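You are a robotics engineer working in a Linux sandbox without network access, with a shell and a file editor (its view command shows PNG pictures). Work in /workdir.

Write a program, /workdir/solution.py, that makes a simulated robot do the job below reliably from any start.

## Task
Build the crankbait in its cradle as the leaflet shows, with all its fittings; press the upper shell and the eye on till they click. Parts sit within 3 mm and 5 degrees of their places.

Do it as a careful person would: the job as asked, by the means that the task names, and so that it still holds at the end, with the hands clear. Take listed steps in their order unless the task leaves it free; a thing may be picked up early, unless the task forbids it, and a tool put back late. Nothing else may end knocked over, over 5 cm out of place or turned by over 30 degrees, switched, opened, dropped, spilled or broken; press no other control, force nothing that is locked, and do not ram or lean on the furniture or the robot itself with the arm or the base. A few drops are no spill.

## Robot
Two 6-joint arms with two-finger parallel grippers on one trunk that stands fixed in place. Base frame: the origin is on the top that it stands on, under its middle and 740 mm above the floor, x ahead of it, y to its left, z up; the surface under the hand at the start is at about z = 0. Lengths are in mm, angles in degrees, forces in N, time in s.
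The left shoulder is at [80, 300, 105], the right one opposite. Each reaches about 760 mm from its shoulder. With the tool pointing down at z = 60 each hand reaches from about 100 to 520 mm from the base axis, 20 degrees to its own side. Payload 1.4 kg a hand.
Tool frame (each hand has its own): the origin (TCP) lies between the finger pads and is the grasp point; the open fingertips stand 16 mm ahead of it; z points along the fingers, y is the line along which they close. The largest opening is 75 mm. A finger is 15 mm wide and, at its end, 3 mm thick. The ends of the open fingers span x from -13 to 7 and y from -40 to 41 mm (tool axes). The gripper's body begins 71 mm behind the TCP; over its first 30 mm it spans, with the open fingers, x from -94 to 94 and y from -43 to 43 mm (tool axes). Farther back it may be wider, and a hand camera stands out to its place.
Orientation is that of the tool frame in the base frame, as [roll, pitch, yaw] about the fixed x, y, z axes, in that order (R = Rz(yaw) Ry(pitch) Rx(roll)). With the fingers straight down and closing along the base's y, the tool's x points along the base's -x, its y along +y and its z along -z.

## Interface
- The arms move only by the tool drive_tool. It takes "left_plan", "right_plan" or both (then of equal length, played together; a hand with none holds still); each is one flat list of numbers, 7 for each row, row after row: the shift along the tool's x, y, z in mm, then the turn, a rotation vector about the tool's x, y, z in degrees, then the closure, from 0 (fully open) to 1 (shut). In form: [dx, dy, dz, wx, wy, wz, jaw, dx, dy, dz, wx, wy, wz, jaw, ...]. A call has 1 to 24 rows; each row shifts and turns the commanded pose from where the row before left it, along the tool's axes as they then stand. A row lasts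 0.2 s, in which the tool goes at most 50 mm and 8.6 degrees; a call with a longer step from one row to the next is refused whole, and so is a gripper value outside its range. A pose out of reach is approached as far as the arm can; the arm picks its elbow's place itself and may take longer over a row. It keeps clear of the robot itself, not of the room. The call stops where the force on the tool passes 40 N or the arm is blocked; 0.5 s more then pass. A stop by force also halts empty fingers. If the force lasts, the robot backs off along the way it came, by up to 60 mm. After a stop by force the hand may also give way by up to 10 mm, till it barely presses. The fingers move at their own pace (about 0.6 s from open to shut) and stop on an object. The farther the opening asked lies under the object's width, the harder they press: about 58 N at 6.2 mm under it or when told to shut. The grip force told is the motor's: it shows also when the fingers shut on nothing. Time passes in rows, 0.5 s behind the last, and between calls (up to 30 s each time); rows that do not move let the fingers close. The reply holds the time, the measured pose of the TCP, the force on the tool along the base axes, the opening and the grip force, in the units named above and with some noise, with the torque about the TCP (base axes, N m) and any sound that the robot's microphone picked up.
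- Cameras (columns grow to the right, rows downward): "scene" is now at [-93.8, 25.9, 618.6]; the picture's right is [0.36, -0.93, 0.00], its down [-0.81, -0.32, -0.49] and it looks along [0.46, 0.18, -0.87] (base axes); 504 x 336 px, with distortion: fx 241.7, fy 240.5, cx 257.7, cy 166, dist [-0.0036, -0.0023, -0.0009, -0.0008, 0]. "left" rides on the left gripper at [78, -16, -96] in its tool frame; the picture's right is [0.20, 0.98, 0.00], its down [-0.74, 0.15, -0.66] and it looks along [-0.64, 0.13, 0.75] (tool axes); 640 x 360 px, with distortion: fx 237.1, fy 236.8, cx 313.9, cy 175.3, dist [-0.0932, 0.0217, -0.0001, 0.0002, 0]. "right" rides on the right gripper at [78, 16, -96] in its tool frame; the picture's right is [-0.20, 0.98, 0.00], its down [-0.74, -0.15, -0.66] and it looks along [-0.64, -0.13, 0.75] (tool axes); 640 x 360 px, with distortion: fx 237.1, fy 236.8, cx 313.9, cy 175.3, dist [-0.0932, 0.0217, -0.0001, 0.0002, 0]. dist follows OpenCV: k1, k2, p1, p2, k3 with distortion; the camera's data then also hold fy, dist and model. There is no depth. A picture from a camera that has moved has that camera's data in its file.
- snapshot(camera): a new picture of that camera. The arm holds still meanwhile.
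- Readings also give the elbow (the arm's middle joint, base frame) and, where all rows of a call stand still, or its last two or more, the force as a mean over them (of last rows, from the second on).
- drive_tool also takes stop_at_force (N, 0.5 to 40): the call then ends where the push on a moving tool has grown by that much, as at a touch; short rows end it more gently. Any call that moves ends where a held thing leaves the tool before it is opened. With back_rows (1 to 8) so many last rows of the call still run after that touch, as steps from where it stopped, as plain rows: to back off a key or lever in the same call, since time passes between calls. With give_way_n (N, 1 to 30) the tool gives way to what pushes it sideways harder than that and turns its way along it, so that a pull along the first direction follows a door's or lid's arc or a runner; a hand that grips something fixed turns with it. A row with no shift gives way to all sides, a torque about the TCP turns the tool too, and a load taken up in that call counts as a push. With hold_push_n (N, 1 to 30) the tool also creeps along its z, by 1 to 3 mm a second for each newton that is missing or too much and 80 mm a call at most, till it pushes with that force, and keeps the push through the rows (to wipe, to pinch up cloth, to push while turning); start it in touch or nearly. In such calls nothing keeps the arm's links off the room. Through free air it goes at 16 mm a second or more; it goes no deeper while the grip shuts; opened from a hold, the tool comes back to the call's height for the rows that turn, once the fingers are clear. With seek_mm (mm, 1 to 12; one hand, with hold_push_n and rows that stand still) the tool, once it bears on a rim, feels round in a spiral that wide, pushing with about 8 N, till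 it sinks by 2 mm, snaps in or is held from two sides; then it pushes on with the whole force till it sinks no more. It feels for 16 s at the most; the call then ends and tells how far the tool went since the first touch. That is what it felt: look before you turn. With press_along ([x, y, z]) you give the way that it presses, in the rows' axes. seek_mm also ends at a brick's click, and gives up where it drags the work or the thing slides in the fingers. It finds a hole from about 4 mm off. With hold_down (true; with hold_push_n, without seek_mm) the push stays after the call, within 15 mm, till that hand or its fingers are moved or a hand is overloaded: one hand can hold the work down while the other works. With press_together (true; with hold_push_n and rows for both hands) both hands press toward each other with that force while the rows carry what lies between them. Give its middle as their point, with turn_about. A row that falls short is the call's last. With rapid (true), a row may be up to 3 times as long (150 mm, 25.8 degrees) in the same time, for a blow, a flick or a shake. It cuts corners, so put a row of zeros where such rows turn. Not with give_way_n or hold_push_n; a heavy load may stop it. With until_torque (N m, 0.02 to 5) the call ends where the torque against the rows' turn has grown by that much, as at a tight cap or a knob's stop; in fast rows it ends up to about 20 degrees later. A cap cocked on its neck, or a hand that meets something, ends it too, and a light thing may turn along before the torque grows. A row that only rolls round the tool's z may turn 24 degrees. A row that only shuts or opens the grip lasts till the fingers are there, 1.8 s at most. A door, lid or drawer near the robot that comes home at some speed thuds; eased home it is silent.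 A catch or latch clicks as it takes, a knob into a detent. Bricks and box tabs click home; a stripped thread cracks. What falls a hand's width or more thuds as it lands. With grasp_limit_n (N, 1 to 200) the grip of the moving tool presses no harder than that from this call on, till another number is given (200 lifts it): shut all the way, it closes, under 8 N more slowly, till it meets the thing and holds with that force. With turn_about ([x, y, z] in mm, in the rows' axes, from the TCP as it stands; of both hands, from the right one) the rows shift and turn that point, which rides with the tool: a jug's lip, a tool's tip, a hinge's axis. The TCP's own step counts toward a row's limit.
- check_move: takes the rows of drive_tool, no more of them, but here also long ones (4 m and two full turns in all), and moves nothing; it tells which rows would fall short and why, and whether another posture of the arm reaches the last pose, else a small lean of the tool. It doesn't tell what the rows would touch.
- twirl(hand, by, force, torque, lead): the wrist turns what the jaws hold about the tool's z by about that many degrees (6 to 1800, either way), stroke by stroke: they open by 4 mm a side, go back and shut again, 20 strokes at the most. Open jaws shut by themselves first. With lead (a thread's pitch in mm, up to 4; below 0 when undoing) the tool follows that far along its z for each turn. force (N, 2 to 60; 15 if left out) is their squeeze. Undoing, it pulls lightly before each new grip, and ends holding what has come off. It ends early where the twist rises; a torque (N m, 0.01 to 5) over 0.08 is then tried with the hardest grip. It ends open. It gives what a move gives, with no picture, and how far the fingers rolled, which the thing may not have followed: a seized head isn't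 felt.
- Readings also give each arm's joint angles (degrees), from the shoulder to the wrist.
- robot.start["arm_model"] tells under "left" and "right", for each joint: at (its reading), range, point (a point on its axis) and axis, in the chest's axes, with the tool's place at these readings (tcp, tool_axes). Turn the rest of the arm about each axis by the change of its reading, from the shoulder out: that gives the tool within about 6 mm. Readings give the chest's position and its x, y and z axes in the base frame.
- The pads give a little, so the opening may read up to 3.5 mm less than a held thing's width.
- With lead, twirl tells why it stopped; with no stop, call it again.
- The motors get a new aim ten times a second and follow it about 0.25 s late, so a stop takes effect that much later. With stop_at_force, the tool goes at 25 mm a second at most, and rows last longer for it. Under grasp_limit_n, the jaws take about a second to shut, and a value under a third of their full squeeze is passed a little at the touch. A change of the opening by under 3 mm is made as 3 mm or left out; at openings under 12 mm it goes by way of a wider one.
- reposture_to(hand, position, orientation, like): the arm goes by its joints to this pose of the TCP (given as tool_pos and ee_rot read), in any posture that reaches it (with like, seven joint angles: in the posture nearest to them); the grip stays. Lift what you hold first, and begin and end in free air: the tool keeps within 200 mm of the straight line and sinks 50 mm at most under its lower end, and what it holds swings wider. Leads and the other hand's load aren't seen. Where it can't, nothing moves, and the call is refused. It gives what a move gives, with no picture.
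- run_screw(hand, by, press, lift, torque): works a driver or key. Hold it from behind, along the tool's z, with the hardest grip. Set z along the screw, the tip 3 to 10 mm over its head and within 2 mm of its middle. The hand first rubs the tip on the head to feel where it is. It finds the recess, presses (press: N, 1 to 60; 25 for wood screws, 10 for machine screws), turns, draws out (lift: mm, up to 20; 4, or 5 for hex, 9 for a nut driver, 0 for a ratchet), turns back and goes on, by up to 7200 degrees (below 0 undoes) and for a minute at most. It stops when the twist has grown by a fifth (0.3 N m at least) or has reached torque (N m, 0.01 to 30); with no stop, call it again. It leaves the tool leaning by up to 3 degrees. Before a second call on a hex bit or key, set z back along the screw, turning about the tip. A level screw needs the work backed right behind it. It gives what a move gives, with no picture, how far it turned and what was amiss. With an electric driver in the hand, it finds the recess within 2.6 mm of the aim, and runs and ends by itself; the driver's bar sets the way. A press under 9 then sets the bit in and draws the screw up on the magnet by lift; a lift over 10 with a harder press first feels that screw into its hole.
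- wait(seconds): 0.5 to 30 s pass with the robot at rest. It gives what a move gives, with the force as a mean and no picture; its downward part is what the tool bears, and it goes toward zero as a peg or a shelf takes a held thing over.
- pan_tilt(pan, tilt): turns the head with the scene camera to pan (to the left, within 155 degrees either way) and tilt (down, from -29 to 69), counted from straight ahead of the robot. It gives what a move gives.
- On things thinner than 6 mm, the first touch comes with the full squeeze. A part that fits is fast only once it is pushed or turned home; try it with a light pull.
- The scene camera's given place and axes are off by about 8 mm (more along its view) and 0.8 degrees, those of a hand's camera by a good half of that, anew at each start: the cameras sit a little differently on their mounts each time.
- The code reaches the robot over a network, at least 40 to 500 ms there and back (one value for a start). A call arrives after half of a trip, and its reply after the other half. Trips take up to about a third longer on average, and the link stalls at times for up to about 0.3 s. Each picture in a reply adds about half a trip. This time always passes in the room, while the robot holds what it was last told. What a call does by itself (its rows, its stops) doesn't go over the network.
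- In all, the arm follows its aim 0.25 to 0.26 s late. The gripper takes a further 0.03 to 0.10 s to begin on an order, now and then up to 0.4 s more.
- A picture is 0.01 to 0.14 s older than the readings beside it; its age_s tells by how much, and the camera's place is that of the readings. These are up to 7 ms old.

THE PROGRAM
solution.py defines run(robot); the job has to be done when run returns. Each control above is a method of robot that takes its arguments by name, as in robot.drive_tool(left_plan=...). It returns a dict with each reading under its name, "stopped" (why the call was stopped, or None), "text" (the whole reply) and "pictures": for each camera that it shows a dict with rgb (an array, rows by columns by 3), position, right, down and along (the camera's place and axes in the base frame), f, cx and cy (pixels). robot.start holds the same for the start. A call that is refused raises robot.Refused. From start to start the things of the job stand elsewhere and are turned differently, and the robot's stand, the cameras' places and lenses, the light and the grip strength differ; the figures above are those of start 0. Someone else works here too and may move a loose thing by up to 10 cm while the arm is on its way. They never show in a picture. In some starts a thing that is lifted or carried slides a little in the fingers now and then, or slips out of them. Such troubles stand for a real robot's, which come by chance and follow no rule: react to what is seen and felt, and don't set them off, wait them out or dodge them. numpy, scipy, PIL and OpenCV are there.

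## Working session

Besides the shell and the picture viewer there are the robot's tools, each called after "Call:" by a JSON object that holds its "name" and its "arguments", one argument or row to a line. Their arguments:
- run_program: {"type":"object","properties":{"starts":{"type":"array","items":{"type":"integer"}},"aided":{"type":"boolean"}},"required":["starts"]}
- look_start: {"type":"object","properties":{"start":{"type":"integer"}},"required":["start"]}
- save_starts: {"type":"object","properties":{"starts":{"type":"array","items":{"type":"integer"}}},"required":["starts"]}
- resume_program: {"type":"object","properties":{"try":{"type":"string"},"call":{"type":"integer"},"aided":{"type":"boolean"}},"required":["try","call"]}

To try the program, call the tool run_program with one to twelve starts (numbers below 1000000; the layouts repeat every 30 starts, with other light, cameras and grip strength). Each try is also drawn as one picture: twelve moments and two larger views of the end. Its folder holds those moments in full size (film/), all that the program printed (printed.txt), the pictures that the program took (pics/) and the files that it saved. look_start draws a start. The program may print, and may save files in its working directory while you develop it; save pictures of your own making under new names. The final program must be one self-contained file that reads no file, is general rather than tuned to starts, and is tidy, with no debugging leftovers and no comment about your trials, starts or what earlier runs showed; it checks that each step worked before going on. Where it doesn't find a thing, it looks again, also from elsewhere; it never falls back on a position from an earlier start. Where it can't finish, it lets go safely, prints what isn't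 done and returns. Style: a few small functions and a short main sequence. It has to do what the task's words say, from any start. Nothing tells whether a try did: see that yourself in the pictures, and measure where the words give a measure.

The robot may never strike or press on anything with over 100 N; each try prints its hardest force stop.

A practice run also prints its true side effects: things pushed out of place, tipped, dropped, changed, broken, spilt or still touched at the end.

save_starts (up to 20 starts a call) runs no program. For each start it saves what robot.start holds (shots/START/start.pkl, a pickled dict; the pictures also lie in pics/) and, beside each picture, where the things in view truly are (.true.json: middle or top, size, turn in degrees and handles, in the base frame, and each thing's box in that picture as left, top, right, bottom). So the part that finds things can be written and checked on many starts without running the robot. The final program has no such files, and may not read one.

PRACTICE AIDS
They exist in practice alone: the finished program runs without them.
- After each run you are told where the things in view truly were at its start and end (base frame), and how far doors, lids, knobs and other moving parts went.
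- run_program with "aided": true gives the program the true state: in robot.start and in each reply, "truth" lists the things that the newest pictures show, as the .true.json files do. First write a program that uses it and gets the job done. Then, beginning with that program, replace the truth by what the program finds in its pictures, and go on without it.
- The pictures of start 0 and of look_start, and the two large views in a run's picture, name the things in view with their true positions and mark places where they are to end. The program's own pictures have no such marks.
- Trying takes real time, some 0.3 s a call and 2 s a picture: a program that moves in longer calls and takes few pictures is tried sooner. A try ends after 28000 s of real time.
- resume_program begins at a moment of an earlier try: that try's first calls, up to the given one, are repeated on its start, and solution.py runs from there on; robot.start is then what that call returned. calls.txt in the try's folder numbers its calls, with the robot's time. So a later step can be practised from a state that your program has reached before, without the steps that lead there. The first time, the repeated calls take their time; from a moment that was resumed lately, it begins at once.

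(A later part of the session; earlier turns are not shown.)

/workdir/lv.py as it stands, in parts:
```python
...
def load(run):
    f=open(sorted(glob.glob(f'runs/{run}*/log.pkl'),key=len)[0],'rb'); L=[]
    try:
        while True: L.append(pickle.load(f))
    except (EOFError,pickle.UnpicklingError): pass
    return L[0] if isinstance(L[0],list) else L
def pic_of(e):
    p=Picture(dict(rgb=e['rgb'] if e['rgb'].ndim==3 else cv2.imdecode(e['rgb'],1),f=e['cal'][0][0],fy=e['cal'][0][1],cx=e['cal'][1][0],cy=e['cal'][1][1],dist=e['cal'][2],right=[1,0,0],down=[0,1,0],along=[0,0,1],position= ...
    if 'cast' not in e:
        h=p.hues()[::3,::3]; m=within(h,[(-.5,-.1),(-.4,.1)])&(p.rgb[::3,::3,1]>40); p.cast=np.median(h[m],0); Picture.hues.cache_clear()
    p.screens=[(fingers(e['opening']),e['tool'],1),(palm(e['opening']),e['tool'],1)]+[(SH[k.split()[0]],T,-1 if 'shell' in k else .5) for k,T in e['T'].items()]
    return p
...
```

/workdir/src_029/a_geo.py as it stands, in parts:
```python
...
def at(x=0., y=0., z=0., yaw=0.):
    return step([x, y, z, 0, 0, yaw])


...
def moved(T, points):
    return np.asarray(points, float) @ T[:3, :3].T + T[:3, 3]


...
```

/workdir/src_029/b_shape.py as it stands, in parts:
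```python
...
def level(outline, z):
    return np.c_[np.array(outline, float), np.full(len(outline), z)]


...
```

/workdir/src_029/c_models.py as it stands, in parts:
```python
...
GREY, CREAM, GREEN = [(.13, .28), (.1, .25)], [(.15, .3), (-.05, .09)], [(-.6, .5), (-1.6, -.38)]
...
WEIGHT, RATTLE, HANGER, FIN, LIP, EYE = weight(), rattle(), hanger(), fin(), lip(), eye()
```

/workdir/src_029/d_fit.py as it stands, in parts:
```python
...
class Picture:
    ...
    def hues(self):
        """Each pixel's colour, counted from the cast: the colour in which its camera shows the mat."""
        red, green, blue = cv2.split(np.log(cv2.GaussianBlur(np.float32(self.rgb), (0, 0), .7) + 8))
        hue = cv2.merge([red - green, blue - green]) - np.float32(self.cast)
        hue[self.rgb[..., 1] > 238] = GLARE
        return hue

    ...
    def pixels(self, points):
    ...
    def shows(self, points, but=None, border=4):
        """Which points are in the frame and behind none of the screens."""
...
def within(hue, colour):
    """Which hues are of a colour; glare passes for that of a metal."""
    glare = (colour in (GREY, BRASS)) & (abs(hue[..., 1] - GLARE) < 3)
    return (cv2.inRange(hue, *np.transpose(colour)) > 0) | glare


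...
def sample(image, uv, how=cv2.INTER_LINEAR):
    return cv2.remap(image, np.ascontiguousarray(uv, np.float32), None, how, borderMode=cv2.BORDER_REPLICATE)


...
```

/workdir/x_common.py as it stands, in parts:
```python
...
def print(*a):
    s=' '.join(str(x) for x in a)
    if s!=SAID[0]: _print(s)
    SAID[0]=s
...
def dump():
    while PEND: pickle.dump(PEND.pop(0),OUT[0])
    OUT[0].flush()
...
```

View /workdir/v/a.png

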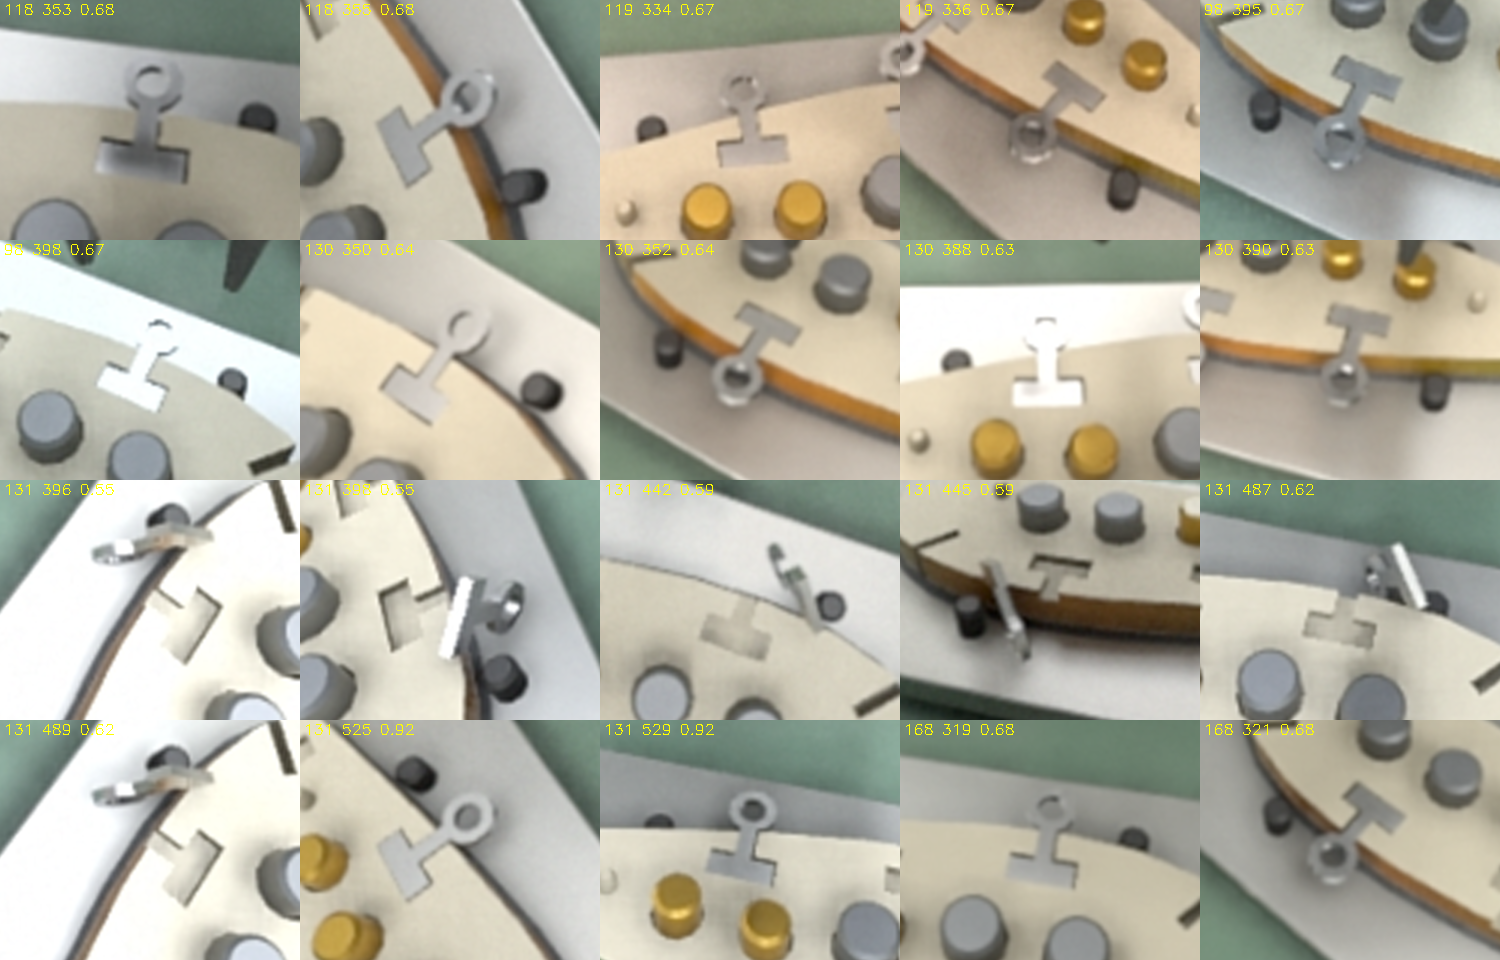

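```bash
cd /workdir && cat > t32.py <<'EOF'
from lv import *
np.set_printoptions(precision=2,suppress=True)
rows=pickle.load(open('hseat.pkl','rb'))
head=level([(x,y) for x in np.linspace(-6,6,7) for y in (-1.2,0,1.2)],2.5)
out=[]
for d,tag,txt,es,f,t in rows:
    for kind in (0,1):
        if kind and (tag[-1]=='2' or es[0]['n']>490): continue
        vals=[]
        for e in es[-2:]:
            p=pic_of(e); T=f[1] if not kind else f[1]@at(43,4.5,0)
            k=p.shows(moved(T,head),but=HANGER)
            if k.sum()<5: vals.append((np.nan,np.nan,np.nan)); continue
            h=sample(p.hues(),p.pixels(moved(T,head[k]))[None])[0]
            vals.append((within(h[None],GREY).mean(), within(h[None],CREAM).mean(), np.median(h[:,1])))
        empty=kind or (d=='029_start131' and tag[-1]=='1')
        out.append((bool(empty),d,tag,es[-1]['n'],np.array(vals)))
for emp in (False,True):
    o=[x for x in out if x[0]==emp]
    key=lambda x: np.nanmax(x[4][:,0])
    o.sort(key=key,reverse=emp)
    print('empty' if emp else 'full',len(o))
    for x in o[:14]: print(x[1:4],x[4].ravel())
    key=lambda x: np.nanmin(x[4][:,1])
    o.sort(key=key,reverse=not emp)
    print('by cream')
    for x in o[:10]: print(x[1:4],x[4].ravel())
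EOF
python t32.py 2>&1 | head -70
```

```text
/workdir/t32.py:20: RuntimeWarning: All-NaN slice encountered
  key=lambda x: np.nanmax(x[4][:,0])
/workdir/t32.py:24: RuntimeWarning: All-NaN slice encountered
  key=lambda x: np.nanmin(x[4][:,1])
full 123
('028_start130', 'hanger 2', 390) [0.86 0.   5.   0.9  0.   0.11]
('026_start38', 'hanger 1', 283) [0.95 0.   0.12 0.95 0.   0.16]
('026_start77', 'hanger 2', 305) [0.95 0.   5.   0.9  0.05 0.14]
('028_start130', 'hanger 1', 360) [0.86 0.   0.17 0.95 0.   0.12]
('025_start30', 'hanger 1', 363) [1.   0.   0.15 1.   0.   0.14]
('025_start30', 'hanger 2', 388) [1.   0.   0.15 1.   0.   0.13]
('025_start31', 'hanger 1', 300) [1.   0.   0.15 1.   0.   0.13]
('025_start31', 'hanger 2', 323) [1.   0.   0.15 1.   0.   0.14]
('025_start32', 'hanger 1', 330) [1.   0.   0.13 0.57 0.   1.23]
('025_start32', 'hanger 2', 355) [1.   0.   0.12 1.   0.   0.14]
('025_start33', 'hanger 1', 308) [1.   0.   0.15 1.   0.   0.12]
('025_start33', 'hanger 2', 331) [1.   0.   0.15 1.   0.   0.12]
('025_start36', 'hanger 1', 625) [0.95 0.   5.   1.   0.   0.14]
('025_start36', 'hanger 2', 651) [1.   0.   5.   1.   0.   0.14]
by cream
('028_start130', 'hanger 2', 390) [0.86 0.   5.   0.9  0.   0.11]
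('026_start38', 'hanger 1', 283) [0.95 0.   0.12 0.95 0.   0.16]
('026_start77', 'hanger 2', 305) [0.95 0.   5.   0.9  0.05 0.14]
('028_start130', 'hanger 1', 360) [0.86 0.   0.17 0.95 0.   0.12]
('025_start30', 'hanger 1', 363) [1.   0.   0.15 1.   0.   0.14]
('025_start30', 'hanger 2', 388) [1.   0.   0.15 1.   0.   0.13]
('025_start31', 'hanger 1', 300) [1.   0.   0.15 1.   0.   0.13]
('025_start31', 'hanger 2', 323) [1.   0.   0.15 1.   0.   0.14]
('025_start32', 'hanger 1', 330) [1.   0.   0.13 0.57 0.   1.23]
('025_start32', 'hanger 2', 355) [1.   0.   0.12 1.   0.   0.14]
empty 64
('025_start30', 'hanger 1', 363) [ 0.    0.71 -0.01  0.    1.    0.01]
('025_start31', 'hanger 1', 300) [ 0.    0.76  0.    0.    1.   -0.01]
('025_start32', 'hanger 1', 330) [0.   1.   0.01 0.   1.   0.02]
('025_start33', 'hanger 1', 308) [ 0.    0.9  -0.01  0.    1.   -0.01]
('025_start40', 'hanger 1', 373) [0.   1.   0.03 0.   1.   0.02]
('025_start41', 'hanger 1', 296) [0.   1.   0.02 0.   1.   0.04]
('025_start43', 'hanger 1', 421) [ 0.    1.    0.01  0.    0.95 -0.01]
('025_start49', 'hanger 1', 380) [0.   1.   0.   0.   1.   0.02]
('025_start54', 'hanger 1', 280) [0.   1.   0.02 0.   1.   0.01]
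('025_start56', 'hanger 1', 276) [0.   1.   0.01 0.   1.   0.01]
('026_start34', 'hanger 1', 373) [0.   1.   0.01 0.   1.   0.03]
('026_start38', 'hanger 1', 283) [0.   1.   0.02 0.   1.   0.04]
('026_start39', 'hanger 1', 279) [ nan  nan  nan 0.   1.   0.04]
('026_start44', 'hanger 1', 285) [0.   1.   0.02 0.   1.   0.  ]
by cream
('026_start48', 'hanger 1', 304) [ 0.    1.    0.02  0.    0.67 -0.  ]
('025_start30', 'hanger 1', 363) [ 0.    0.71 -0.01  0.    1.    0.01]
('025_start31', 'hanger 1', 300) [ 0.    0.76  0.    0.    1.   -0.01]
('026_start77', 'hanger 1', 280) [ 0.    0.89 -0.    0.    1.   -0.  ]
('025_start33', 'hanger 1', 308) [ 0.    0.9  -0.01  0.    1.   -0.01]
('026_start79', 'hanger 1', 297) [0.   0.9  0.02 0.   1.   0.03]
('027_start102', 'hanger 1', 301) [ 0.    1.   -0.    0.    0.9  -0.01]
('027_start115', 'hanger 1', 286) [ 0.    0.93 -0.    0.    1.    0.02]
('025_start43', 'hanger 1', 421) [ 0.    1.    0.01  0.    0.95 -0.01]
('025_start32', 'hanger 1', 330) [0.   1.   0.01 0.   1.   0.02]
```

```bash
cd /workdir && python lv.py 029_start131 296 352 c | cut -c1-190 | head -100; python lv.py 029_start131 312 350 v >/dev/null
```

```text
     #296 drive_tool left 13 t 655.4 [362.8, 152.6, 58.3] F [-1.2, 0.0, -0.9] open 9.5 44.3 
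#297 rattle 2 watch<line_up<work_in l tip [356.5 156.7  41.9] o9.5 F-0.9 cl 
     #298 drive_tool left 12 t 658.9 [360.8, 151.3, 57.8] F [-0.8, 0.4, -0.1] open 9.5 44.0 
#299 rattle 2 watch<line_up<work_in l tip [354.4 155.5  41.6] o9.5 F-0.1 cl 
     #300 drive_tool left 12 t 662.4 [360.6, 150.4, 57.7] F [-1.0, 0.6, -0.4] open 9.5 44.2 
#301 rattle 2 watch<line_up<work_in l tip [354.6 154.9  41.5] o9.5 F-0.4 cl 
     #302 drive_tool left 12 t 665.9 [360.4, 152.3, 57.9] F [-3.2, 2.1, -1.5] open 9.5 43.8 
#303 rattle 2 watch<line_up<work_in l tip [354.  156.3  41.6] o9.5 F-1.5 cl 
     #304 drive_tool left 5 t 668.1 [359.2, 151.4, 54.8] F [0.5, 0.5, 0.6] open 9.5 44.1 
     #305 drive_tool left 12 t 671.1 [360.2, 151.1, 49.2] F [-1.8, 1.4, -0.9] open 9.5 44.0 
#306 rattle 2 watch<work_in<g l tip [353.9 155.3  33. ] o9.5 F-0.9 cl 
     #307 drive_tool left 12 t 674.6 [360.5, 150.2, 43.6] F [-1.1, 0.6, -1.2] open 9.5 43.7 
#308 rattle 2 watch<work_in<g l tip [354.5 155.5  27.6] o9.5 F-1.2 cl 
  >> work_in True [ 0.6 -0.5  0.4] q [19. 31. 87. 70. 83. 34.]
     #309 drive_tool left 2 t 676.1 [360.6, 150.7, 43.8] F [-0.5, 1.1, -0.4] open 9.5 43.8 
     #310 drive_tool left 1 t 677.1 [360.6, 150.4, 43.8] F [-0.3, 0.7, 0.5] open 13.7 0.1 
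     #311 drive_tool left 7 t 679.0 [361.6, 150.6, 78.5] F [0.7, -0.2, 0.0] open 21.7 0.0 
     #312 drive_tool left 3 t 680.9 [371.0, 147.3, 97.9] F [2.4, -0.8, 0.9] open 21.7 0.1 
#313 rattle 2 view<seated<g l tip [367.  153.3  81.1] o21.7 F0.9 cbl 
     #314 drive_tool left 19 t 686.3 [354.3, 146.1, 99.9] F [-1.2, 0.1, -0.6] open 21.7 0.0 
#315 rattle 2 view<seated<g l tip [349.  150.8  83.3] o21.7 F-0.6 cbl fit [354.  155.8  13.2] y0.6 t4.5 s0.93 n140 true [361, 152, 23] y116 t0
  >> seated True
     #316 drive_tool right 1 t 688.1 [307.4, -389.6, 542.2] F [-0.1, -1.5, 1.6] open 24.7 0.1 
     #317 drive_tool left 23 t 693.5 [306.0, 388.7, 539.7] F [0.7, -1.0, -1.3] open 21.7 0.0 
     #318 drive_tool right 18 t 697.8 [273.1, -31.5, 80.7] F [1.0, -0.3, 1.5] open 24.7 0.1 
#319 hanger 1 refit<close_in<pick r tip [275.1 -31.2  64.9] o24.7 F1.5 bl fit [293.7 -35.1  22.3] y-98.0 t0.0 s0.99 n166 true [288, -37, 23] y-99 t0
     #320 drive_tool right 14 t 702.7 [271.8, -34.1, 55.1] F [-0.5, -0.9, -0.6] open 24.7 0.0 
#321 hanger 1 refit<close_in<pick r tip [273.9 -33.9  39.6] o24.7 F-0.6 bl fit [293.7 -35.5  22.3] y-98.5 t0.0 s0.99 n166 true [288, -37, 23] y-99 t0
     #322 drive_tool right 6 t 706.2 [273.5, -33.0, 39.1] F [-0.5, 1.3, -1.0] open 24.7 0.1 
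     #323 drive_tool right 3 t 707.4 [273.1, -31.2, 38.0] F [-0.3, -0.5, -0.4] open 24.7 0.1 
     #324 drive_tool right 1 t 708.4 [273.4, -31.5, 38.0] F [0.1, 0.3, 0.4] open 10.6 54.3 
#325 hanger 1 pick<advance<advance r tip [275.4 -30.8  22.6] o10.6 F0.4 bl 
     #326 drive_tool right 7 t 711.7 [273.9, -31.2, 73.4] F [0.1, 1.5, 0.2] open 10.6 54.1 
#327 hanger 1 track<pick<advance r tip [275.4 -30.4  58. ] o10.6 F0.2 bl fit [294.3 -32.4  58.3] y-96.8 t0.4 s0.95 n80 true [290, -35, 59] y-99 t1
     #328 drive_tool right 14 t 716.6 [303.6, 106.4, 77.2] F [-2.4, -1.6, -0.4] open 10.6 53.8 
#329 hanger 1 track<hover<insert r tip [298.4 116.3  61.7] o10.6 F-0.4 cl fit [298.2 135.4  61.6] y-0.2 t0.7 s0.93 n80 true [304, 124, 62] y-2 t1
     #330 drive_tool right 14 t 720.7 [303.6, 106.7, 45.9] F [-2.8, -3.9, -1.5] open 10.6 53.8 
#331 hanger 1 watch<line_up<hook_in r tip [297.4 114.1  29.1] o10.6 F-1.5 cl 
     #332 drive_tool right 12 t 724.3 [303.2, 108.1, 49.7] F [-1.9, -3.9, -1.3] open 10.6 53.7 
#333 hanger 1 watch<line_up<hook_in r tip [297.  116.   32.9] o10.6 F-1.3 cl 
     #334 drive_tool right 24 t 730.1 [318.1, 115.3, 39.9] F [0.3, 0.5, 4.4] open 11.0 54.2 
#335 hanger 1 watch<hook_in<g r tip [314.5 125.6  25. ] o11.0 F4.4 cl 
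  >> hook_in False [14.1  8.5  4.7] q [ 56.  32.  86.  32.  76. -28.]
     #336 drive_tool right 2 t 731.7 [316.9, 116.3, 40.6] F [0.0, -2.9, -1.0] open 11.0 53.9 
     #337 drive_tool right 7 t 733.7 [317.7, 116.0, 74.5] F [0.9, 0.9, 0.5] open 11.0 54.1 
     #338 drive_tool right 1 t 734.6 [310.1, 108.7, 70.3] F [-1.2, 0.3, -0.8] open 11.0 54.1 
#339 hanger 1 track<hover<insert r tip [306.4 118.1  54.3] o11.0 F-0.8 cl fit [306.2 137.3  55.6] y-0.2 t3.7 s0.99 n90 true [312, 125, 55] y-1 t5
     #340 drive_tool right 15 t 738.9 [301.8, 109.9, 47.1] F [2.6, 2.4, 0.7] open 11.0 54.1 
#341 hanger 1 watch<line_up<hook_in r tip [296.4 116.4  29.3] o11.0 F0.7 cl 
     #342 drive_tool right 12 t 742.4 [302.5, 110.5, 50.1] F [1.6, 1.8, 0.3] open 11.0 53.8 
#343 hanger 1 watch<line_up<hook_in r tip [297.1 116.8  32.3] o11.0 F0.3 cl 
     #344 drive_tool right 24 t 748.3 [320.8, 123.0, 45.2] F [1.1, 0.5, 4.4] open 10.6 54.0 
#345 hanger 1 watch<hook_in<g r tip [316.7 133.   29.6] o10.6 F4.4 cl 
  >> hook_in False [16.5 15.2  9.7] q [ 57.  35.  80.  38.  78. -28.]
     #346 drive_tool right 2 t 750.0 [320.9, 123.1, 47.7] F [0.9, 0.3, -0.2] open 10.6 54.3 
     #347 drive_tool right 7 t 751.9 [322.1, 125.7, 83.9] F [1.7, 2.0, 0.1] open 10.6 54.0 
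     #348 drive_tool right 1 t 752.9 [309.3, 111.1, 70.2] F [2.6, 3.8, 1.7] open 10.6 54.2 
#349 hanger 1 track<hover<insert r tip [306.1 119.5  53.1] o10.6 F1.7 cl fit [307.1 134.2  43.7] y-3.8 t16.5 s0.64 n96 true [311, 118, 49] y-2 t1
     #350 drive_tool right 13 t 755.1 [300.6, 111.8, 54.5] F [0.8, 0.9, -0.3] open 0.0 42.1 stopped in row 4 (right hand): the held thing left the tool; the commanded pose is now the measure
     #351 drive_tool right 7 t 757.1 [302.5, 113.4, 90.8] F [2.0, 2.3, 0.0] open 0.0 41.6 
     #352 reposture_to right 0 t 758.5 [302.2, 113.5, 90.4] F [2.2, 2.0, 0.8] open 0.0 41.6 
```

View /workdir/v/a.png

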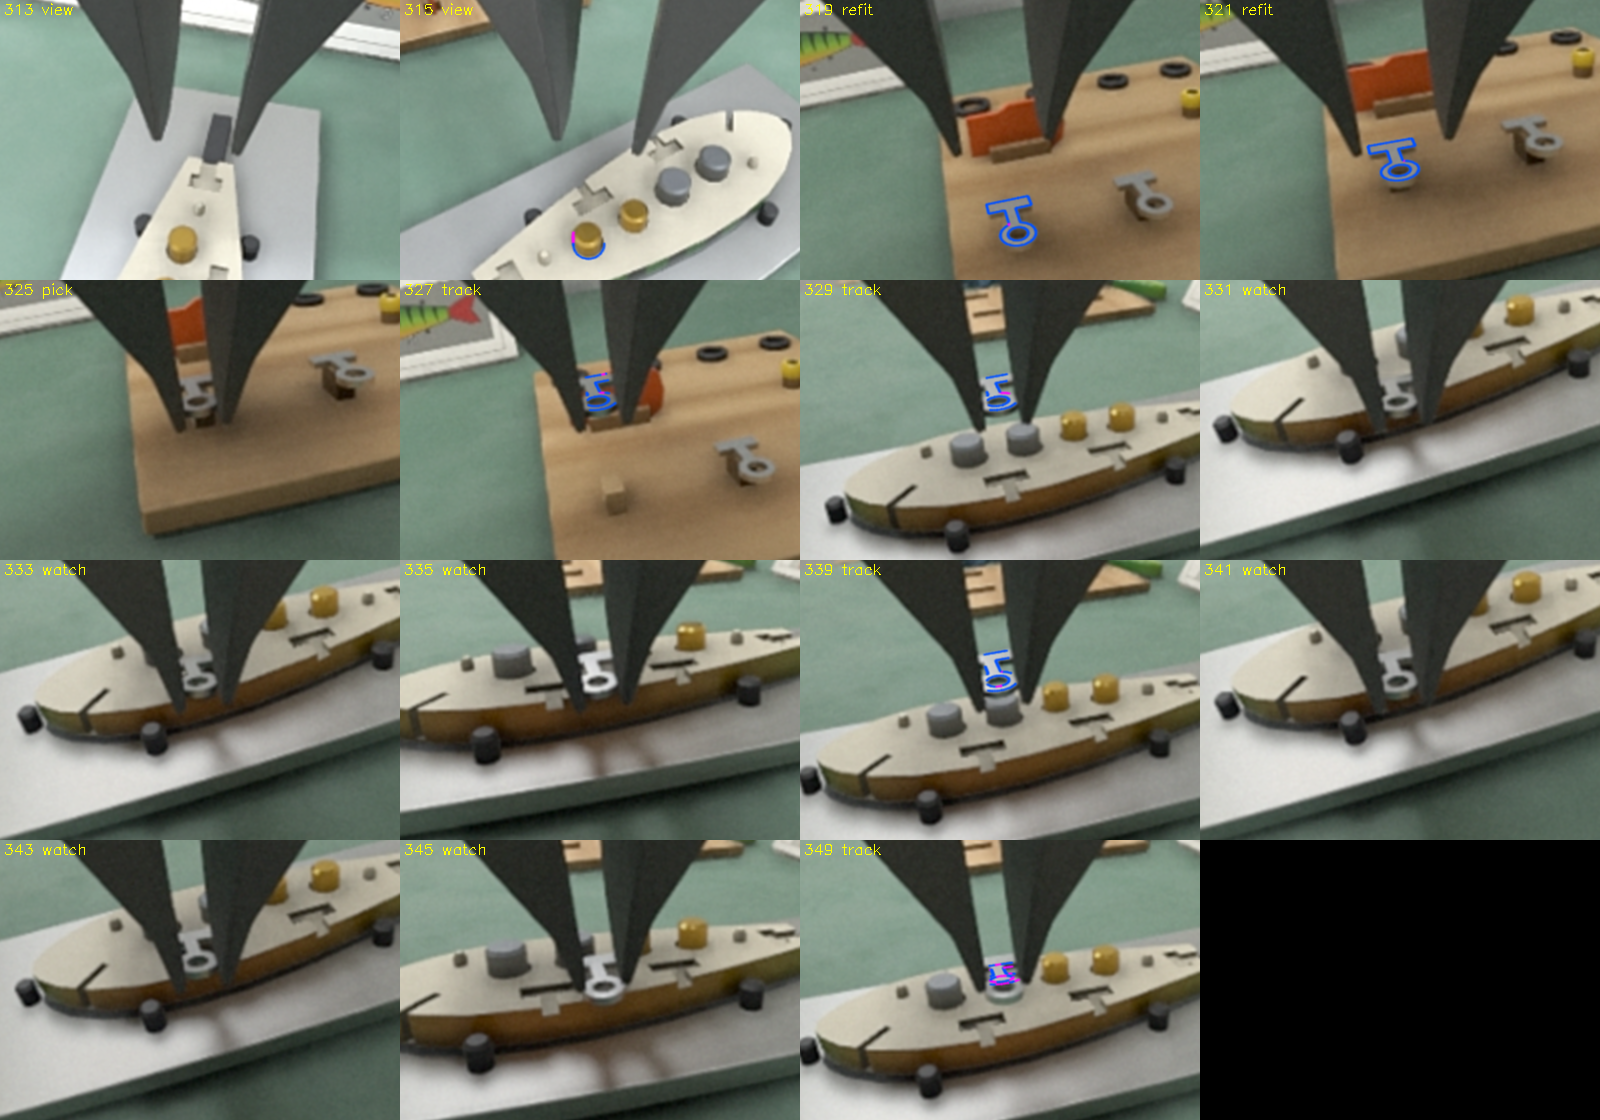

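```bash
cd /workdir && cat src/e_arm.py
```

```text
# ---------------------------------------------------------------- the arms

DOWN = turn(y=180)
FENCE = 485  # how far out the right hand may go, unless the board shows that the table goes on
JOINTS = [0, 1, 3, 4, 5, 6]
PARKED = np.array([-20, -20, 55, 55, 90, 0])
SLACK = np.array([.25, .7, .6, .5, .5, .5])
STIFFNESS = 1000 * np.radians([85, 85, 85, 9, 10, 10])
WIGGLE = np.outer([*np.linspace(2.1, .9, 10) * (-1) ** np.arange(10), 0], [.3, .7, -.55, .5, .55, .5])


def hand(x, y, z, yaw=0., lean=0.):
    """A tool pose with the fingers down, leaning toward the heading yaw."""
    return at(x, y, z, yaw) @ turn(y=-lean) @ DOWN


def clicked(reply):
    return any(sound in reply['text'].partition('heard')[2] for sound in ('click', 'snap'))


class Errors:
    """A Kalman filter for the gap between the arms' readings and the truth.

    For each arm it holds the joints' zeros and sag, the base's and the tool's
    offset, and a drift that holds only near the last posture. For each landmark
    it holds x, y and yaw.
    """
    ARM = np.array([1, 1.5, 1.5, 2.5, 2, 1.5, 0, 1, 1.5, 3, 3, 0, 3, 3, 3, .5, .7, .05,
                    1, 1, 2, .5, .5, .5, .7, .7, .7, .2, .2, .2])

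    def __init__(self):
        self.x, self.cov = np.zeros(0), np.zeros((0, 0))

    def add(self, values, sigmas):
        self.x, self.cov = np.r_[self.x, values], block_diag(self.cov, spread(*sigmas))
        return np.arange(len(self.x) - len(values), len(self.x))

    def fade(self, slots, kept, sigmas):
        scale = np.ones(len(self.x))
        scale[slots] = kept
        self.x, self.cov = self.x * scale, self.cov * np.outer(scale, scale)
        self.cov[slots, slots] += (1 - kept ** 2) * sigmas ** 2

    def learn(self, miss, slots, noise):
        """Takes in that miss(), which depends on these slots, should be zero, unless that is too unlikely."""
        def miss_at(x):
            self.x = x
            return miss()

        old, J = self.x, np.zeros((6, len(self.x)))
        now = miss_at(old)
        J[:, slots] = np.array([miss_at(old + d) - now for d in .01 * np.eye(len(old))[slots]]).T / .01
        firmness = np.linalg.inv(J @ self.cov @ J.T + noise)
        gain, x = self.cov @ J.T @ firmness, old
        for _ in range(3):
            surprise = miss_at(x) + J @ (old - x)
            x = old - gain @ surprise
        likely = surprise @ firmness @ surprise < 80
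        self.x, self.cov = (x, self.cov - gain @ J @ self.cov) if likely else (old, self.cov)
        return likely


class Mark:
    """The place of a landmark, kept in the filter."""

    def __init__(self, errors, T):
        self.errors, self.slots = errors, errors.add([*T[:2, 3], yaw_of(T)], [20, 20, 8])

    @property
    def T(self):
        x, y, yaw = self.errors.x[self.slots]
        return at(x, y, 0, yaw)


class Linkage:
    """An arm's joints. Angles and poses may come in stacks."""

    def __init__(self, model, chest):
        self.rest, self.range, axes, points = (np.array(model[key], float)[JOINTS]
                                               for key in ('at', 'range', 'axis', 'point'))
        self.axes, self.points = unit(axes), points + chest
        self.tool = frame(model['tool_axes'], np.add(model['tcp'], chest))
        self.twists = np.zeros((6, 4, 4))
        self.twists[:, :3, :3] = np.cross(np.eye(3), self.axes[:, None])
        self.twists[:, :3, 3] = np.cross(self.points, self.axes)
        base, shoulder, elbow, hinge, swivel, roll = self.points
        wrist = roll + self.axes[5] * ((swivel - roll) @ self.axes[5])
        self.wrist = inv(self.tool) @ [*wrist, 1]
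        self.shoulder = (shoulder - base)[2] + 1j * norm((shoulder - base)[:2])
        self.senses = np.sign(self.axes[range(6), [2, 1, 1, 1, 0, 2]])
        self.fence = FENCE if self.points[0, 1] < 0 else np.inf
        self.lengths = norm(elbow - shoulder), norm(hinge - elbow), norm(wrist - hinge)

    def chain(self, q):
        """The tool's pose, and each joint's axis and place."""
        a = np.radians(q - self.rest)[..., None, None]
        links = np.eye(4) + np.sin(a) * self.twists + (1 - np.cos(a)) * (self.twists @ self.twists)
        for j in range(1, 6):
            links[..., j, :, :] = links[..., j - 1, :, :] @ links[..., j, :, :]
        axes, points = ((links[..., :3, :3] @ v[..., None])[..., 0] for v in (self.axes, self.points))
        return links[..., 5, :, :] @ self.tool, axes, points + links[..., :3, 3]

    def pose(self, q, errors=None):
        """The tool's pose as it reads or, given the arm's errors, as it truly is."""
        T, axes, points = self.chain(q)
        if errors is None:
            return T
        lever = np.cross(axes, (T @ [-30, 0, -110, 1])[..., None, :3] - points)[..., 2] / 300
        bent = self.chain(q + errors[:6] + errors[6:12] * lever)[0]
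        return step(errors[12:18]) @ bent @ step(errors[18:24] + errors[24:])

    def strain(self, q, point, force):
        """How far the soft joints must be told past their place for a point of the tool to push with a force."""
        T, axes, points = self.chain(q)
        return np.cross(axes, (T @ [*point, 1])[..., None, :3] - points) @ force / STIFFNESS

    def bends(self, T):
        """The angles between the links for a pose, by the plain geometry of the arm."""
        wrist = (T @ self.wrist)[..., :3] - self.points[0]
        heading = np.arctan2(wrist[..., 1], wrist[..., 0])
        x, y, z = ((T[..., 0, k] + 1j * T[..., 1, k]) * np.exp(-1j * heading) for k in range(3))
        pitch = np.arctan2(-z.real, -T[..., 2, 2])
        upper, fore, drop = self.lengths
        reach = wrist[..., 2] + 1j * norm(wrist[..., :2], axis=-1) - self.shoulder + drop * np.exp(1j * pitch)
        elbow = np.arccos(np.clip((abs(reach) ** 2 - upper ** 2 - fore ** 2) / (2 * upper * fore), -1, 1))
        lift = np.angle(reach / (upper + fore * np.exp(1j * elbow)))
        swivel, roll = np.arctan2(z.imag, np.hypot(z.real, T[..., 2, 2])), np.arctan2(-x.imag, y.imag)
        return self.senses * np.degrees(np.stack([heading, lift, elbow, pitch - lift - elbow, swivel, roll], -1))

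    def solve(self, T, errors=None, rounds=5):
        """The angles for a pose, and the room that they have."""
        zero, aim = self.rest - self.bends(self.tool), T
        for _ in range(rounds):
            aim = aim @ np.linalg.solve(self.pose(zero + self.bends(aim), errors), T)
        q = zero + self.bends(aim)
        return q, self.room(q, aim)

    def room(self, q, T):
        """How many degrees a posture keeps from the limits, a stretched elbow, the fence and the robot itself."""
        side = np.array([1, np.sign(self.points[0, 1]), 1])
        wrist, grip, camera = ((T @ p)[..., :3] * side for p in (self.wrist, [-28, 0, -37, 1], [64, 0, -131, 1]))
        balls = [(grip, (60, 300, 46), 152), (camera, (60, 300, 75), 128), (grip, (20, -300, 60), 175),
                 (camera, (60, -300, 75), 128), (wrist, (30, -300), 155), (grip, (0, 0), 110), (camera, (0, 0), 62)]
        clear = [norm(point[..., :len(centre)] - centre, axis=-1) - radius for point, centre, radius in balls]
        clear += [self.fence - radius - point[..., 1] for point, radius in [(wrist, 60), (grip, 75), (camera, 45)]]
        clear += [self.fence - 415 + 264 * np.sin(np.radians(q[..., :2].clip((0, -90), (90, 0)))).prod(-1)]
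        clear += [norm(wrist[..., :2] - (60, 300), axis=-1) / 2 - 22, q[..., 2] - 25, 2 * (89 - q[..., 0])]
        return np.minimum(np.minimum(q - self.range[:, 0], self.range[:, 1] - q).min(-1), np.min(clear, 0) / 2)


class Arm:
    """One arm, steered in its joints: q is where they read, aim where they are told to go."""

    def __init__(self, robot, side, errors):
        self.robot, self.side, self.errors = robot, side, errors
        self.links = Linkage(robot.start['arm_model'][side], robot.start['chest position'])
        self.slots = errors.add(0 * Errors.ARM, Errors.ARM)
        self.read(robot.start)
        self.aim, self.seen_at, self.trim, self.gape, self.load = self.q, self.q, np.zeros(6), 75, None
        self.mount = inv(self.links.pose(self.q)) @ Picture(robot.start['pictures'][side]).camera
        self.told_mount, self.told_sums = self.mount, np.c_[.02 * np.eye(6), np.zeros(6)]
        self.parked = self.adrift = False
        self.cast, self.clicks, self.gripping, self.snags = (0, 0), 0, 0., []

    def read(self, reply):
        T = at(*reply[self.side + '_tool_pos'])
        T[:3, :3] = Rotation.from_euler('xyz', reply[self.side + '_ee_rot'], degrees=True).as_matrix()
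        self.q = self.links.solve(T)[0]
        self.opening = reply[self.side + '_opening']
        self.tangled = abs(np.array(reply[self.side + '_joint angles'])[JOINTS] - self.q).max() > 30

    def pose(self, q):
        return self.links.pose(q, self.errors.x[self.slots])

    @property
    def T(self):
        return self.pose(self.q)

    def solve(self, T, rounds=4):
        return self.links.solve(T, self.errors.x[self.slots], rounds)

    def rows(self, path):
        """Rows that take the aim through these angles; steps that are too long are halved."""
        path, jaw = np.vstack([self.aim, *path]), np.clip(1 - self.gape / 75, 0, 1)
        while True:
            poses = self.links.pose(path)
            rows = np.array([[*unstep(inv(a) @ b), jaw] for a, b in zip(poses, poses[1:])])
            long = np.nonzero((norm(rows[:, :3], axis=1) > 45) | (norm(rows[:, 3:6], axis=1) > 8.3))[0]
            if not len(long):
                return rows
            path = np.insert(path, long + 1, (path[long] + path[long + 1]) / 2, axis=0)

    def play(self, path, **options):
        """Runs the joints through these angles; false if the arm was stopped."""
        path = np.clip(np.array(path) - self.trim, *(self.links.range + (.3, -.3)).T)
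        rows, self.parked = self.rows(path), False
        for k in range(0, len(rows), 24):
            try:
                reply = self.robot.drive_tool(**{self.side + '_plan': rows[k:k + 24].ravel().tolist()}, **options)
            except self.robot.Refused as refusal:
                self.aim = self.q
                raise Trouble(f'a move was refused ({refusal})') from refusal
            self.read(reply)
            self.clicks += clicked(reply)
            halted = reply['stopped'] or 'out of reach' in reply['text']
            self.aim, self.adrift = (self.q, True) if halted else (path[-1], self.adrift)
            self.snags += [path[-1]] * bool(halted)
            if self.load and (self.opening < self.gripping / 2 or 'left the tool' in str(reply['stopped'])):
                part, self.load = self.load, None
                part.put(at(z=12 - part.middle[2]) @ part.T)
                raise Trouble(f'the {part.name} slipped out')
            if halted:
                return False
        return True

    def reset_aim(self):
        """Tells the robot the aim outright. Rows count from its last command, and a stop of either arm shifts that."""
        aim = PARKED if self.tangled else self.aim
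        T = self.links.pose(aim)
        angles = Rotation.from_matrix(T[:3, :3]).as_euler('xyz', degrees=True)
        with contextlib.suppress(self.robot.Refused):
            self.read(self.robot.reposture_to(hand=self.side, position=T[:3, 3].tolist(), orientation=angles.tolist(),
                                              like=np.insert(aim, 2, 0).tolist()))
            self.aim, self.trim, self.adrift = aim, np.zeros(6), False

    def line(self, T, pace=12):
        """Angles along the straight way to a pose."""
        start = self.T
        way = unstep(inv(start) @ T)
        count = int(max(norm(way[:3]) / pace, norm(way[3:]) / 5)) + 1
        path, room = self.solve(np.array([start @ step(way * (k + 1) / count) for k in range(count)]))
        if room[-1] < -1.5:
            raise Trouble(f'the {self.side} arm does not reach there')
        return path

    def lead(self, path):
        """A path with each joint led by as much as its friction holds it back."""
        return path + SLACK * np.clip((path - np.vstack([self.q, path[:-1]])) * len(path) / .1, -1, 1)

    def move(self, T, pace=12):
        path = self.line(T, pace)
        return self.play([*self.lead(path), self.lead(path)[-1], path[-1]])

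    def wiggle(self, T):
        """Goes to a pose with a dying wiggle of all joints, which gets past their friction; gives the joints' miss."""
        path = self.line(T)
        self.play([*self.lead(path), *(path[-1] + WIGGLE * self.links.senses)])
        return self.q - path[-1]

    def settle(self, T):
        """Goes to a pose in free air exactly."""
        for _ in range(3):
            miss = np.clip(self.wiggle(T), -3, 3)
            self.trim = np.clip(self.trim + miss * np.where(abs(miss) > .45, .8, .3), -5, 5)
            if abs(miss).max() < .55:
                break

    def bear(self, point, *stages):
        """Goes through stages (pose, force, rows), while a point of the tool pushes with that force."""
        path, last = [], self.q
        for T, force, count in stages:
            q = self.line(T)[-1]
            q = q + self.links.strain(q, point, force)
            path.extend(np.linspace(last, q, count + 1)[1:])
            last = q
        return self.play(self.lead(np.array(path)))

    def set_jaws(self, opening, force=200):
        self.gape = opening
        self.play([self.aim + self.trim], grasp_limit_n=force)

    def snapshot(self):
        """A picture. The joints creep, so they are read anew from the camera's told place, less its steady offset."""
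        reply = self.robot.snapshot(camera=self.side)
        self.clicks += clicked(reply)
        picture = Picture(reply['pictures'][self.side], cast=self.cast)
        told, read = picture.camera @ inv(self.told_mount), self.links.pose(self.q)
        axes = np.c_[np.eye(3), read[:3, :3]]
        self.told_sums += axes.T @ np.c_[axes, (told - read)[:3, 3]]
        told[:3, 3] -= axes @ np.linalg.solve(self.told_sums[:, :6], self.told_sums[:, 6])
        picture.arm, picture.q = self, self.links.solve(told)[0]
        self.errors.fade(self.slots[24:], .8 * np.exp(-norm(picture.q - self.seen_at) / 25), Errors.ARM[24:])
        self.q = self.seen_at = picture.q
        return picture
```

```bash
cd /workdir && cat > t33.py <<'EOF'
from lv import *
np.set_printoptions(precision=1,suppress=True,linewidth=200)
rows=[]
for d in sorted(glob.glob('runs/02[56789]_start*')):
    try: L=load(d[5:])
    except Exception: continue
    for i,e in enumerate(L):
        if e['kind']=='note' and e['text'].startswith('hook_in'):
            looks=[x for x in L[max(0,i-8):i] if x['kind']=='look']
            a,b=looks[-2:]
            call=[x for x in L[i-4:i] if x['kind']=='drive_tool'][-1]
            for x in (a,b): x.pop('rgb')
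            rows.append(dict(run=d[5:],tag=e['tag'],n=e['n'],text=e['text'],a=a,b=b,call=call))
pickle.dump(rows,open('hooks.pkl','wb'))
from collections import Counter
print(Counter((r['tag'][:6],r['text'].split()[1]) for r in rows))
for r in rows:
    if 'False' in r['text']: print(r['run'],r['tag'],r['n'],r['a']['side'][0],r['text'][14:])
EOF
python t33.py | head -90
```

```text
Counter({('hanger', 'True'): 116, ('lip', 'True'): 59, ('fin', 'True'): 57, ('hanger', 'False'): 22, ('fin', 'False'): 19, ('lip', 'False'): 14})
025_start30 lip 432 l [-9.5 12.3  8.6] q [ 31.  -2. 123.  55.  90.  26.]
025_start30 fin 469 l [-6.3  6.5  2.6] q [ 36.  12. 114.  25.  89. -10.]
025_start31 fin 370 r [-0.7  0.7  2.6] q [20. 43. 65. 68. 90. 40.]
025_start32 hanger 1 311 l [5.7 4.6 3.1] q [ 19.   8. 117.  56.  89. -17.]
025_start32 fin 405 r [-16.1  16.9   9.4] q [60. 31. 84. 42. 89. -5.]
025_start36 fin 705 r [-0.8  0.6  3.3] q [33. 42. 68. 72. 89. -7.]
025_start36 fin 713 r [-0.7  0.5  3.2] q [33. 41. 68. 72. 89. -7.]
025_start36 fin 723 r [-0.6  0.5  3.2] q [33. 42. 68. 72. 89. -7.]
025_start36 fin 758 r [-0.5  0.5  3.1] q [33. 42. 67. 73. 89. -6.]
025_start36 fin 768 r [-0.5  0.5  3. ] q [33. 42. 66. 73. 89. -7.]
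025_start36 fin 776 r [-0.6  0.5  3.1] q [33. 42. 67. 73. 89. -7.]
025_start36 fin 811 r [-0.5  0.5  3. ] q [33. 42. 66. 73. 89. -7.]
025_start36 fin 821 r [-0.5  0.6  3. ] q [33. 42. 67. 73. 89. -7.]
025_start36 fin 829 r [-0.6  0.6  3.1] q [33. 42. 66. 73. 89. -7.]
025_start40 lip 423 l [-10.2  15.3  10.8] q [ 1. 25. 95. 67. 81. 54.]
025_start43 hanger 1 394 l [-4.5 -2.5  3.2] q [ 24.  -3. 129.  56.  88.  68.]
025_start43 hanger 1 402 l [-5.  -2.5  3. ] q [ 25.  -2. 128.  57.  89.  67.]
025_start43 lip 460 l [ 1.5  1.7 12.4] q [ 16.  32. 101.  88.  79.   4.]
025_start43 lip 495 l [-0.3 13.7  0.4] q [ 17.  17. 114.  72.  76.   9.]
025_start43 lip 503 l [ 0.1 14.   0.1] q [ 17.  17. 114.  72.  77.   8.]
025_start43 lip 513 l [-0.3 14.   1.2] q [ 17.  17. 113.  72.  76.   8.]
025_start49 lip 449 r [-6.9 15.2 10. ] q [ 33.  31.  96.  33.  62. 114.]
025_start49 lip 463 r [-8.2 17.4 10.7] q [ 33.  31.  95.  34.  62. 114.]
025_start49 lip 473 r [-6.9 16.7 11.3] q [ 33.  31.  95.  35.  63. 114.]
026_start44 fin 351 l [-8.8  7.6  3.8] q [ 28.  21. 100.  43.  93.   7.]
026_start44 fin 359 l [-8.9  8.3  3.2] q [ 28.  19. 103.  40.  94.   7.]
026_start48 fin 420 l [-4.9 17.3  4.2] q [-18.  -6. 138.  53.  67.  89.]
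026_start79 lip 349 r [-6.6 13.2 10.3] q [ 32.  34.  91.  39.  59. 113.]
027_start102 lip 347 r [-9.3 10.9 10.5] q [67. 38. 68. 63. 93. 20.]
027_start102 lip 357 r [-9.4 10.6 11. ] q [67. 39. 67. 64. 93. 20.]
027_start102 lip 371 r [-8.2  5.1 11.5] q [67. 38. 68. 63. 92. 21.]
027_start106 fin 405 r [-17.3  19.2  10.8] q [ 45.  32.  84.  51.  74. -49.]
027_start111 hanger 1 370 l [ 1.  -0.6  0.4] q [ 21.   2. 127.  51.  80. 108.]
027_start111 hanger 1 379 l [ 0.8 -1.7 -0.1] q [ 19.   2. 129.  48.  76. 107.]
027_start113 hanger 2 297 r [14.2  7.6  3.7] q [ 48.  33.  82.  47.  78. -41.]
027_start113 lip 330 l [-8.4 14.7 10.4] q [ 61.  11. 109.  52.  92. -73.]
027_start119 hanger 1 289 l [ 2.2  1.  -0.5] q [ 9. 36. 85. 75. 77. 37.]
027_start97 hanger 1 372 r [17.   8.8  4. ] q [ 63.  32.  87.  31.  77. -18.]
028_start122 fin 364 r [-2.9  1.1 -0.4] q [61. 30. 87. 42. 88. -2.]
028_start127 hanger 1 300 r [13.6  9.4  5.9] q [ 63.  31.  87.  30.  77. -21.]
028_start131 hanger 2 434 r [14.9  7.8  3.7] q [ 52.  37.  77.  36.  75. -33.]
028_start131 hanger 2 446 r [15.   7.3  3.5] q [ 53.  39.  74.  39.  77. -33.]
028_start133 hanger 1 351 l [ 1.2 -0.4  1. ] q [ 26.  -3. 128.  54.  90.  67.]
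028_start133 hanger 1 359 l [ 0.9 -1.1  0.7] q [ 26.  -2. 128.  54.  90.  66.]
028_start135 hanger 1 266 l [8.7 5.2 2.5] q [  28.   28.   91.   65.   88. -106.]
029_start127 hanger 2 329 r [12.9  8.1  4.2] q [ 59.  38.  76.  37.  75. -22.]
029_start127 hanger 2 343 r [14.1  8.7  4.4] q [ 60.  46.  61.  51.  79. -23.]
029_start131 hanger 1 335 r [14.1  8.5  4.7] q [ 56.  32.  86.  32.  76. -28.]
029_start131 hanger 1 345 r [16.5 15.2  9.7] q [ 57.  35.  80.  38.  78. -28.]
029_start131 hanger 2 510 r [16.   7.6  4. ] q [ 52.  38.  76.  37.  75. -33.]
029_start131 fin 568 l [-9.8 10.   2.1] q [22. 23. 98. 43. 97. 23.]
029_start159 fin 353 r [-7.  12.2  2.9] q [27. 37. 86. 62. 61. 82.]
029_start168 hanger 1 304 l [ 2.   1.8 -0.2] q [17. 34. 84. 72. 83. 39.]
029_start173 hanger 2 300 r [12.4  7.7  3.7] q [ 48.  35.  78.  50.  77. -36.]
029_start179 hanger 1 294 l [1.7 1.  0.4] q [ 9. 34. 86. 74. 77. 38.]
```

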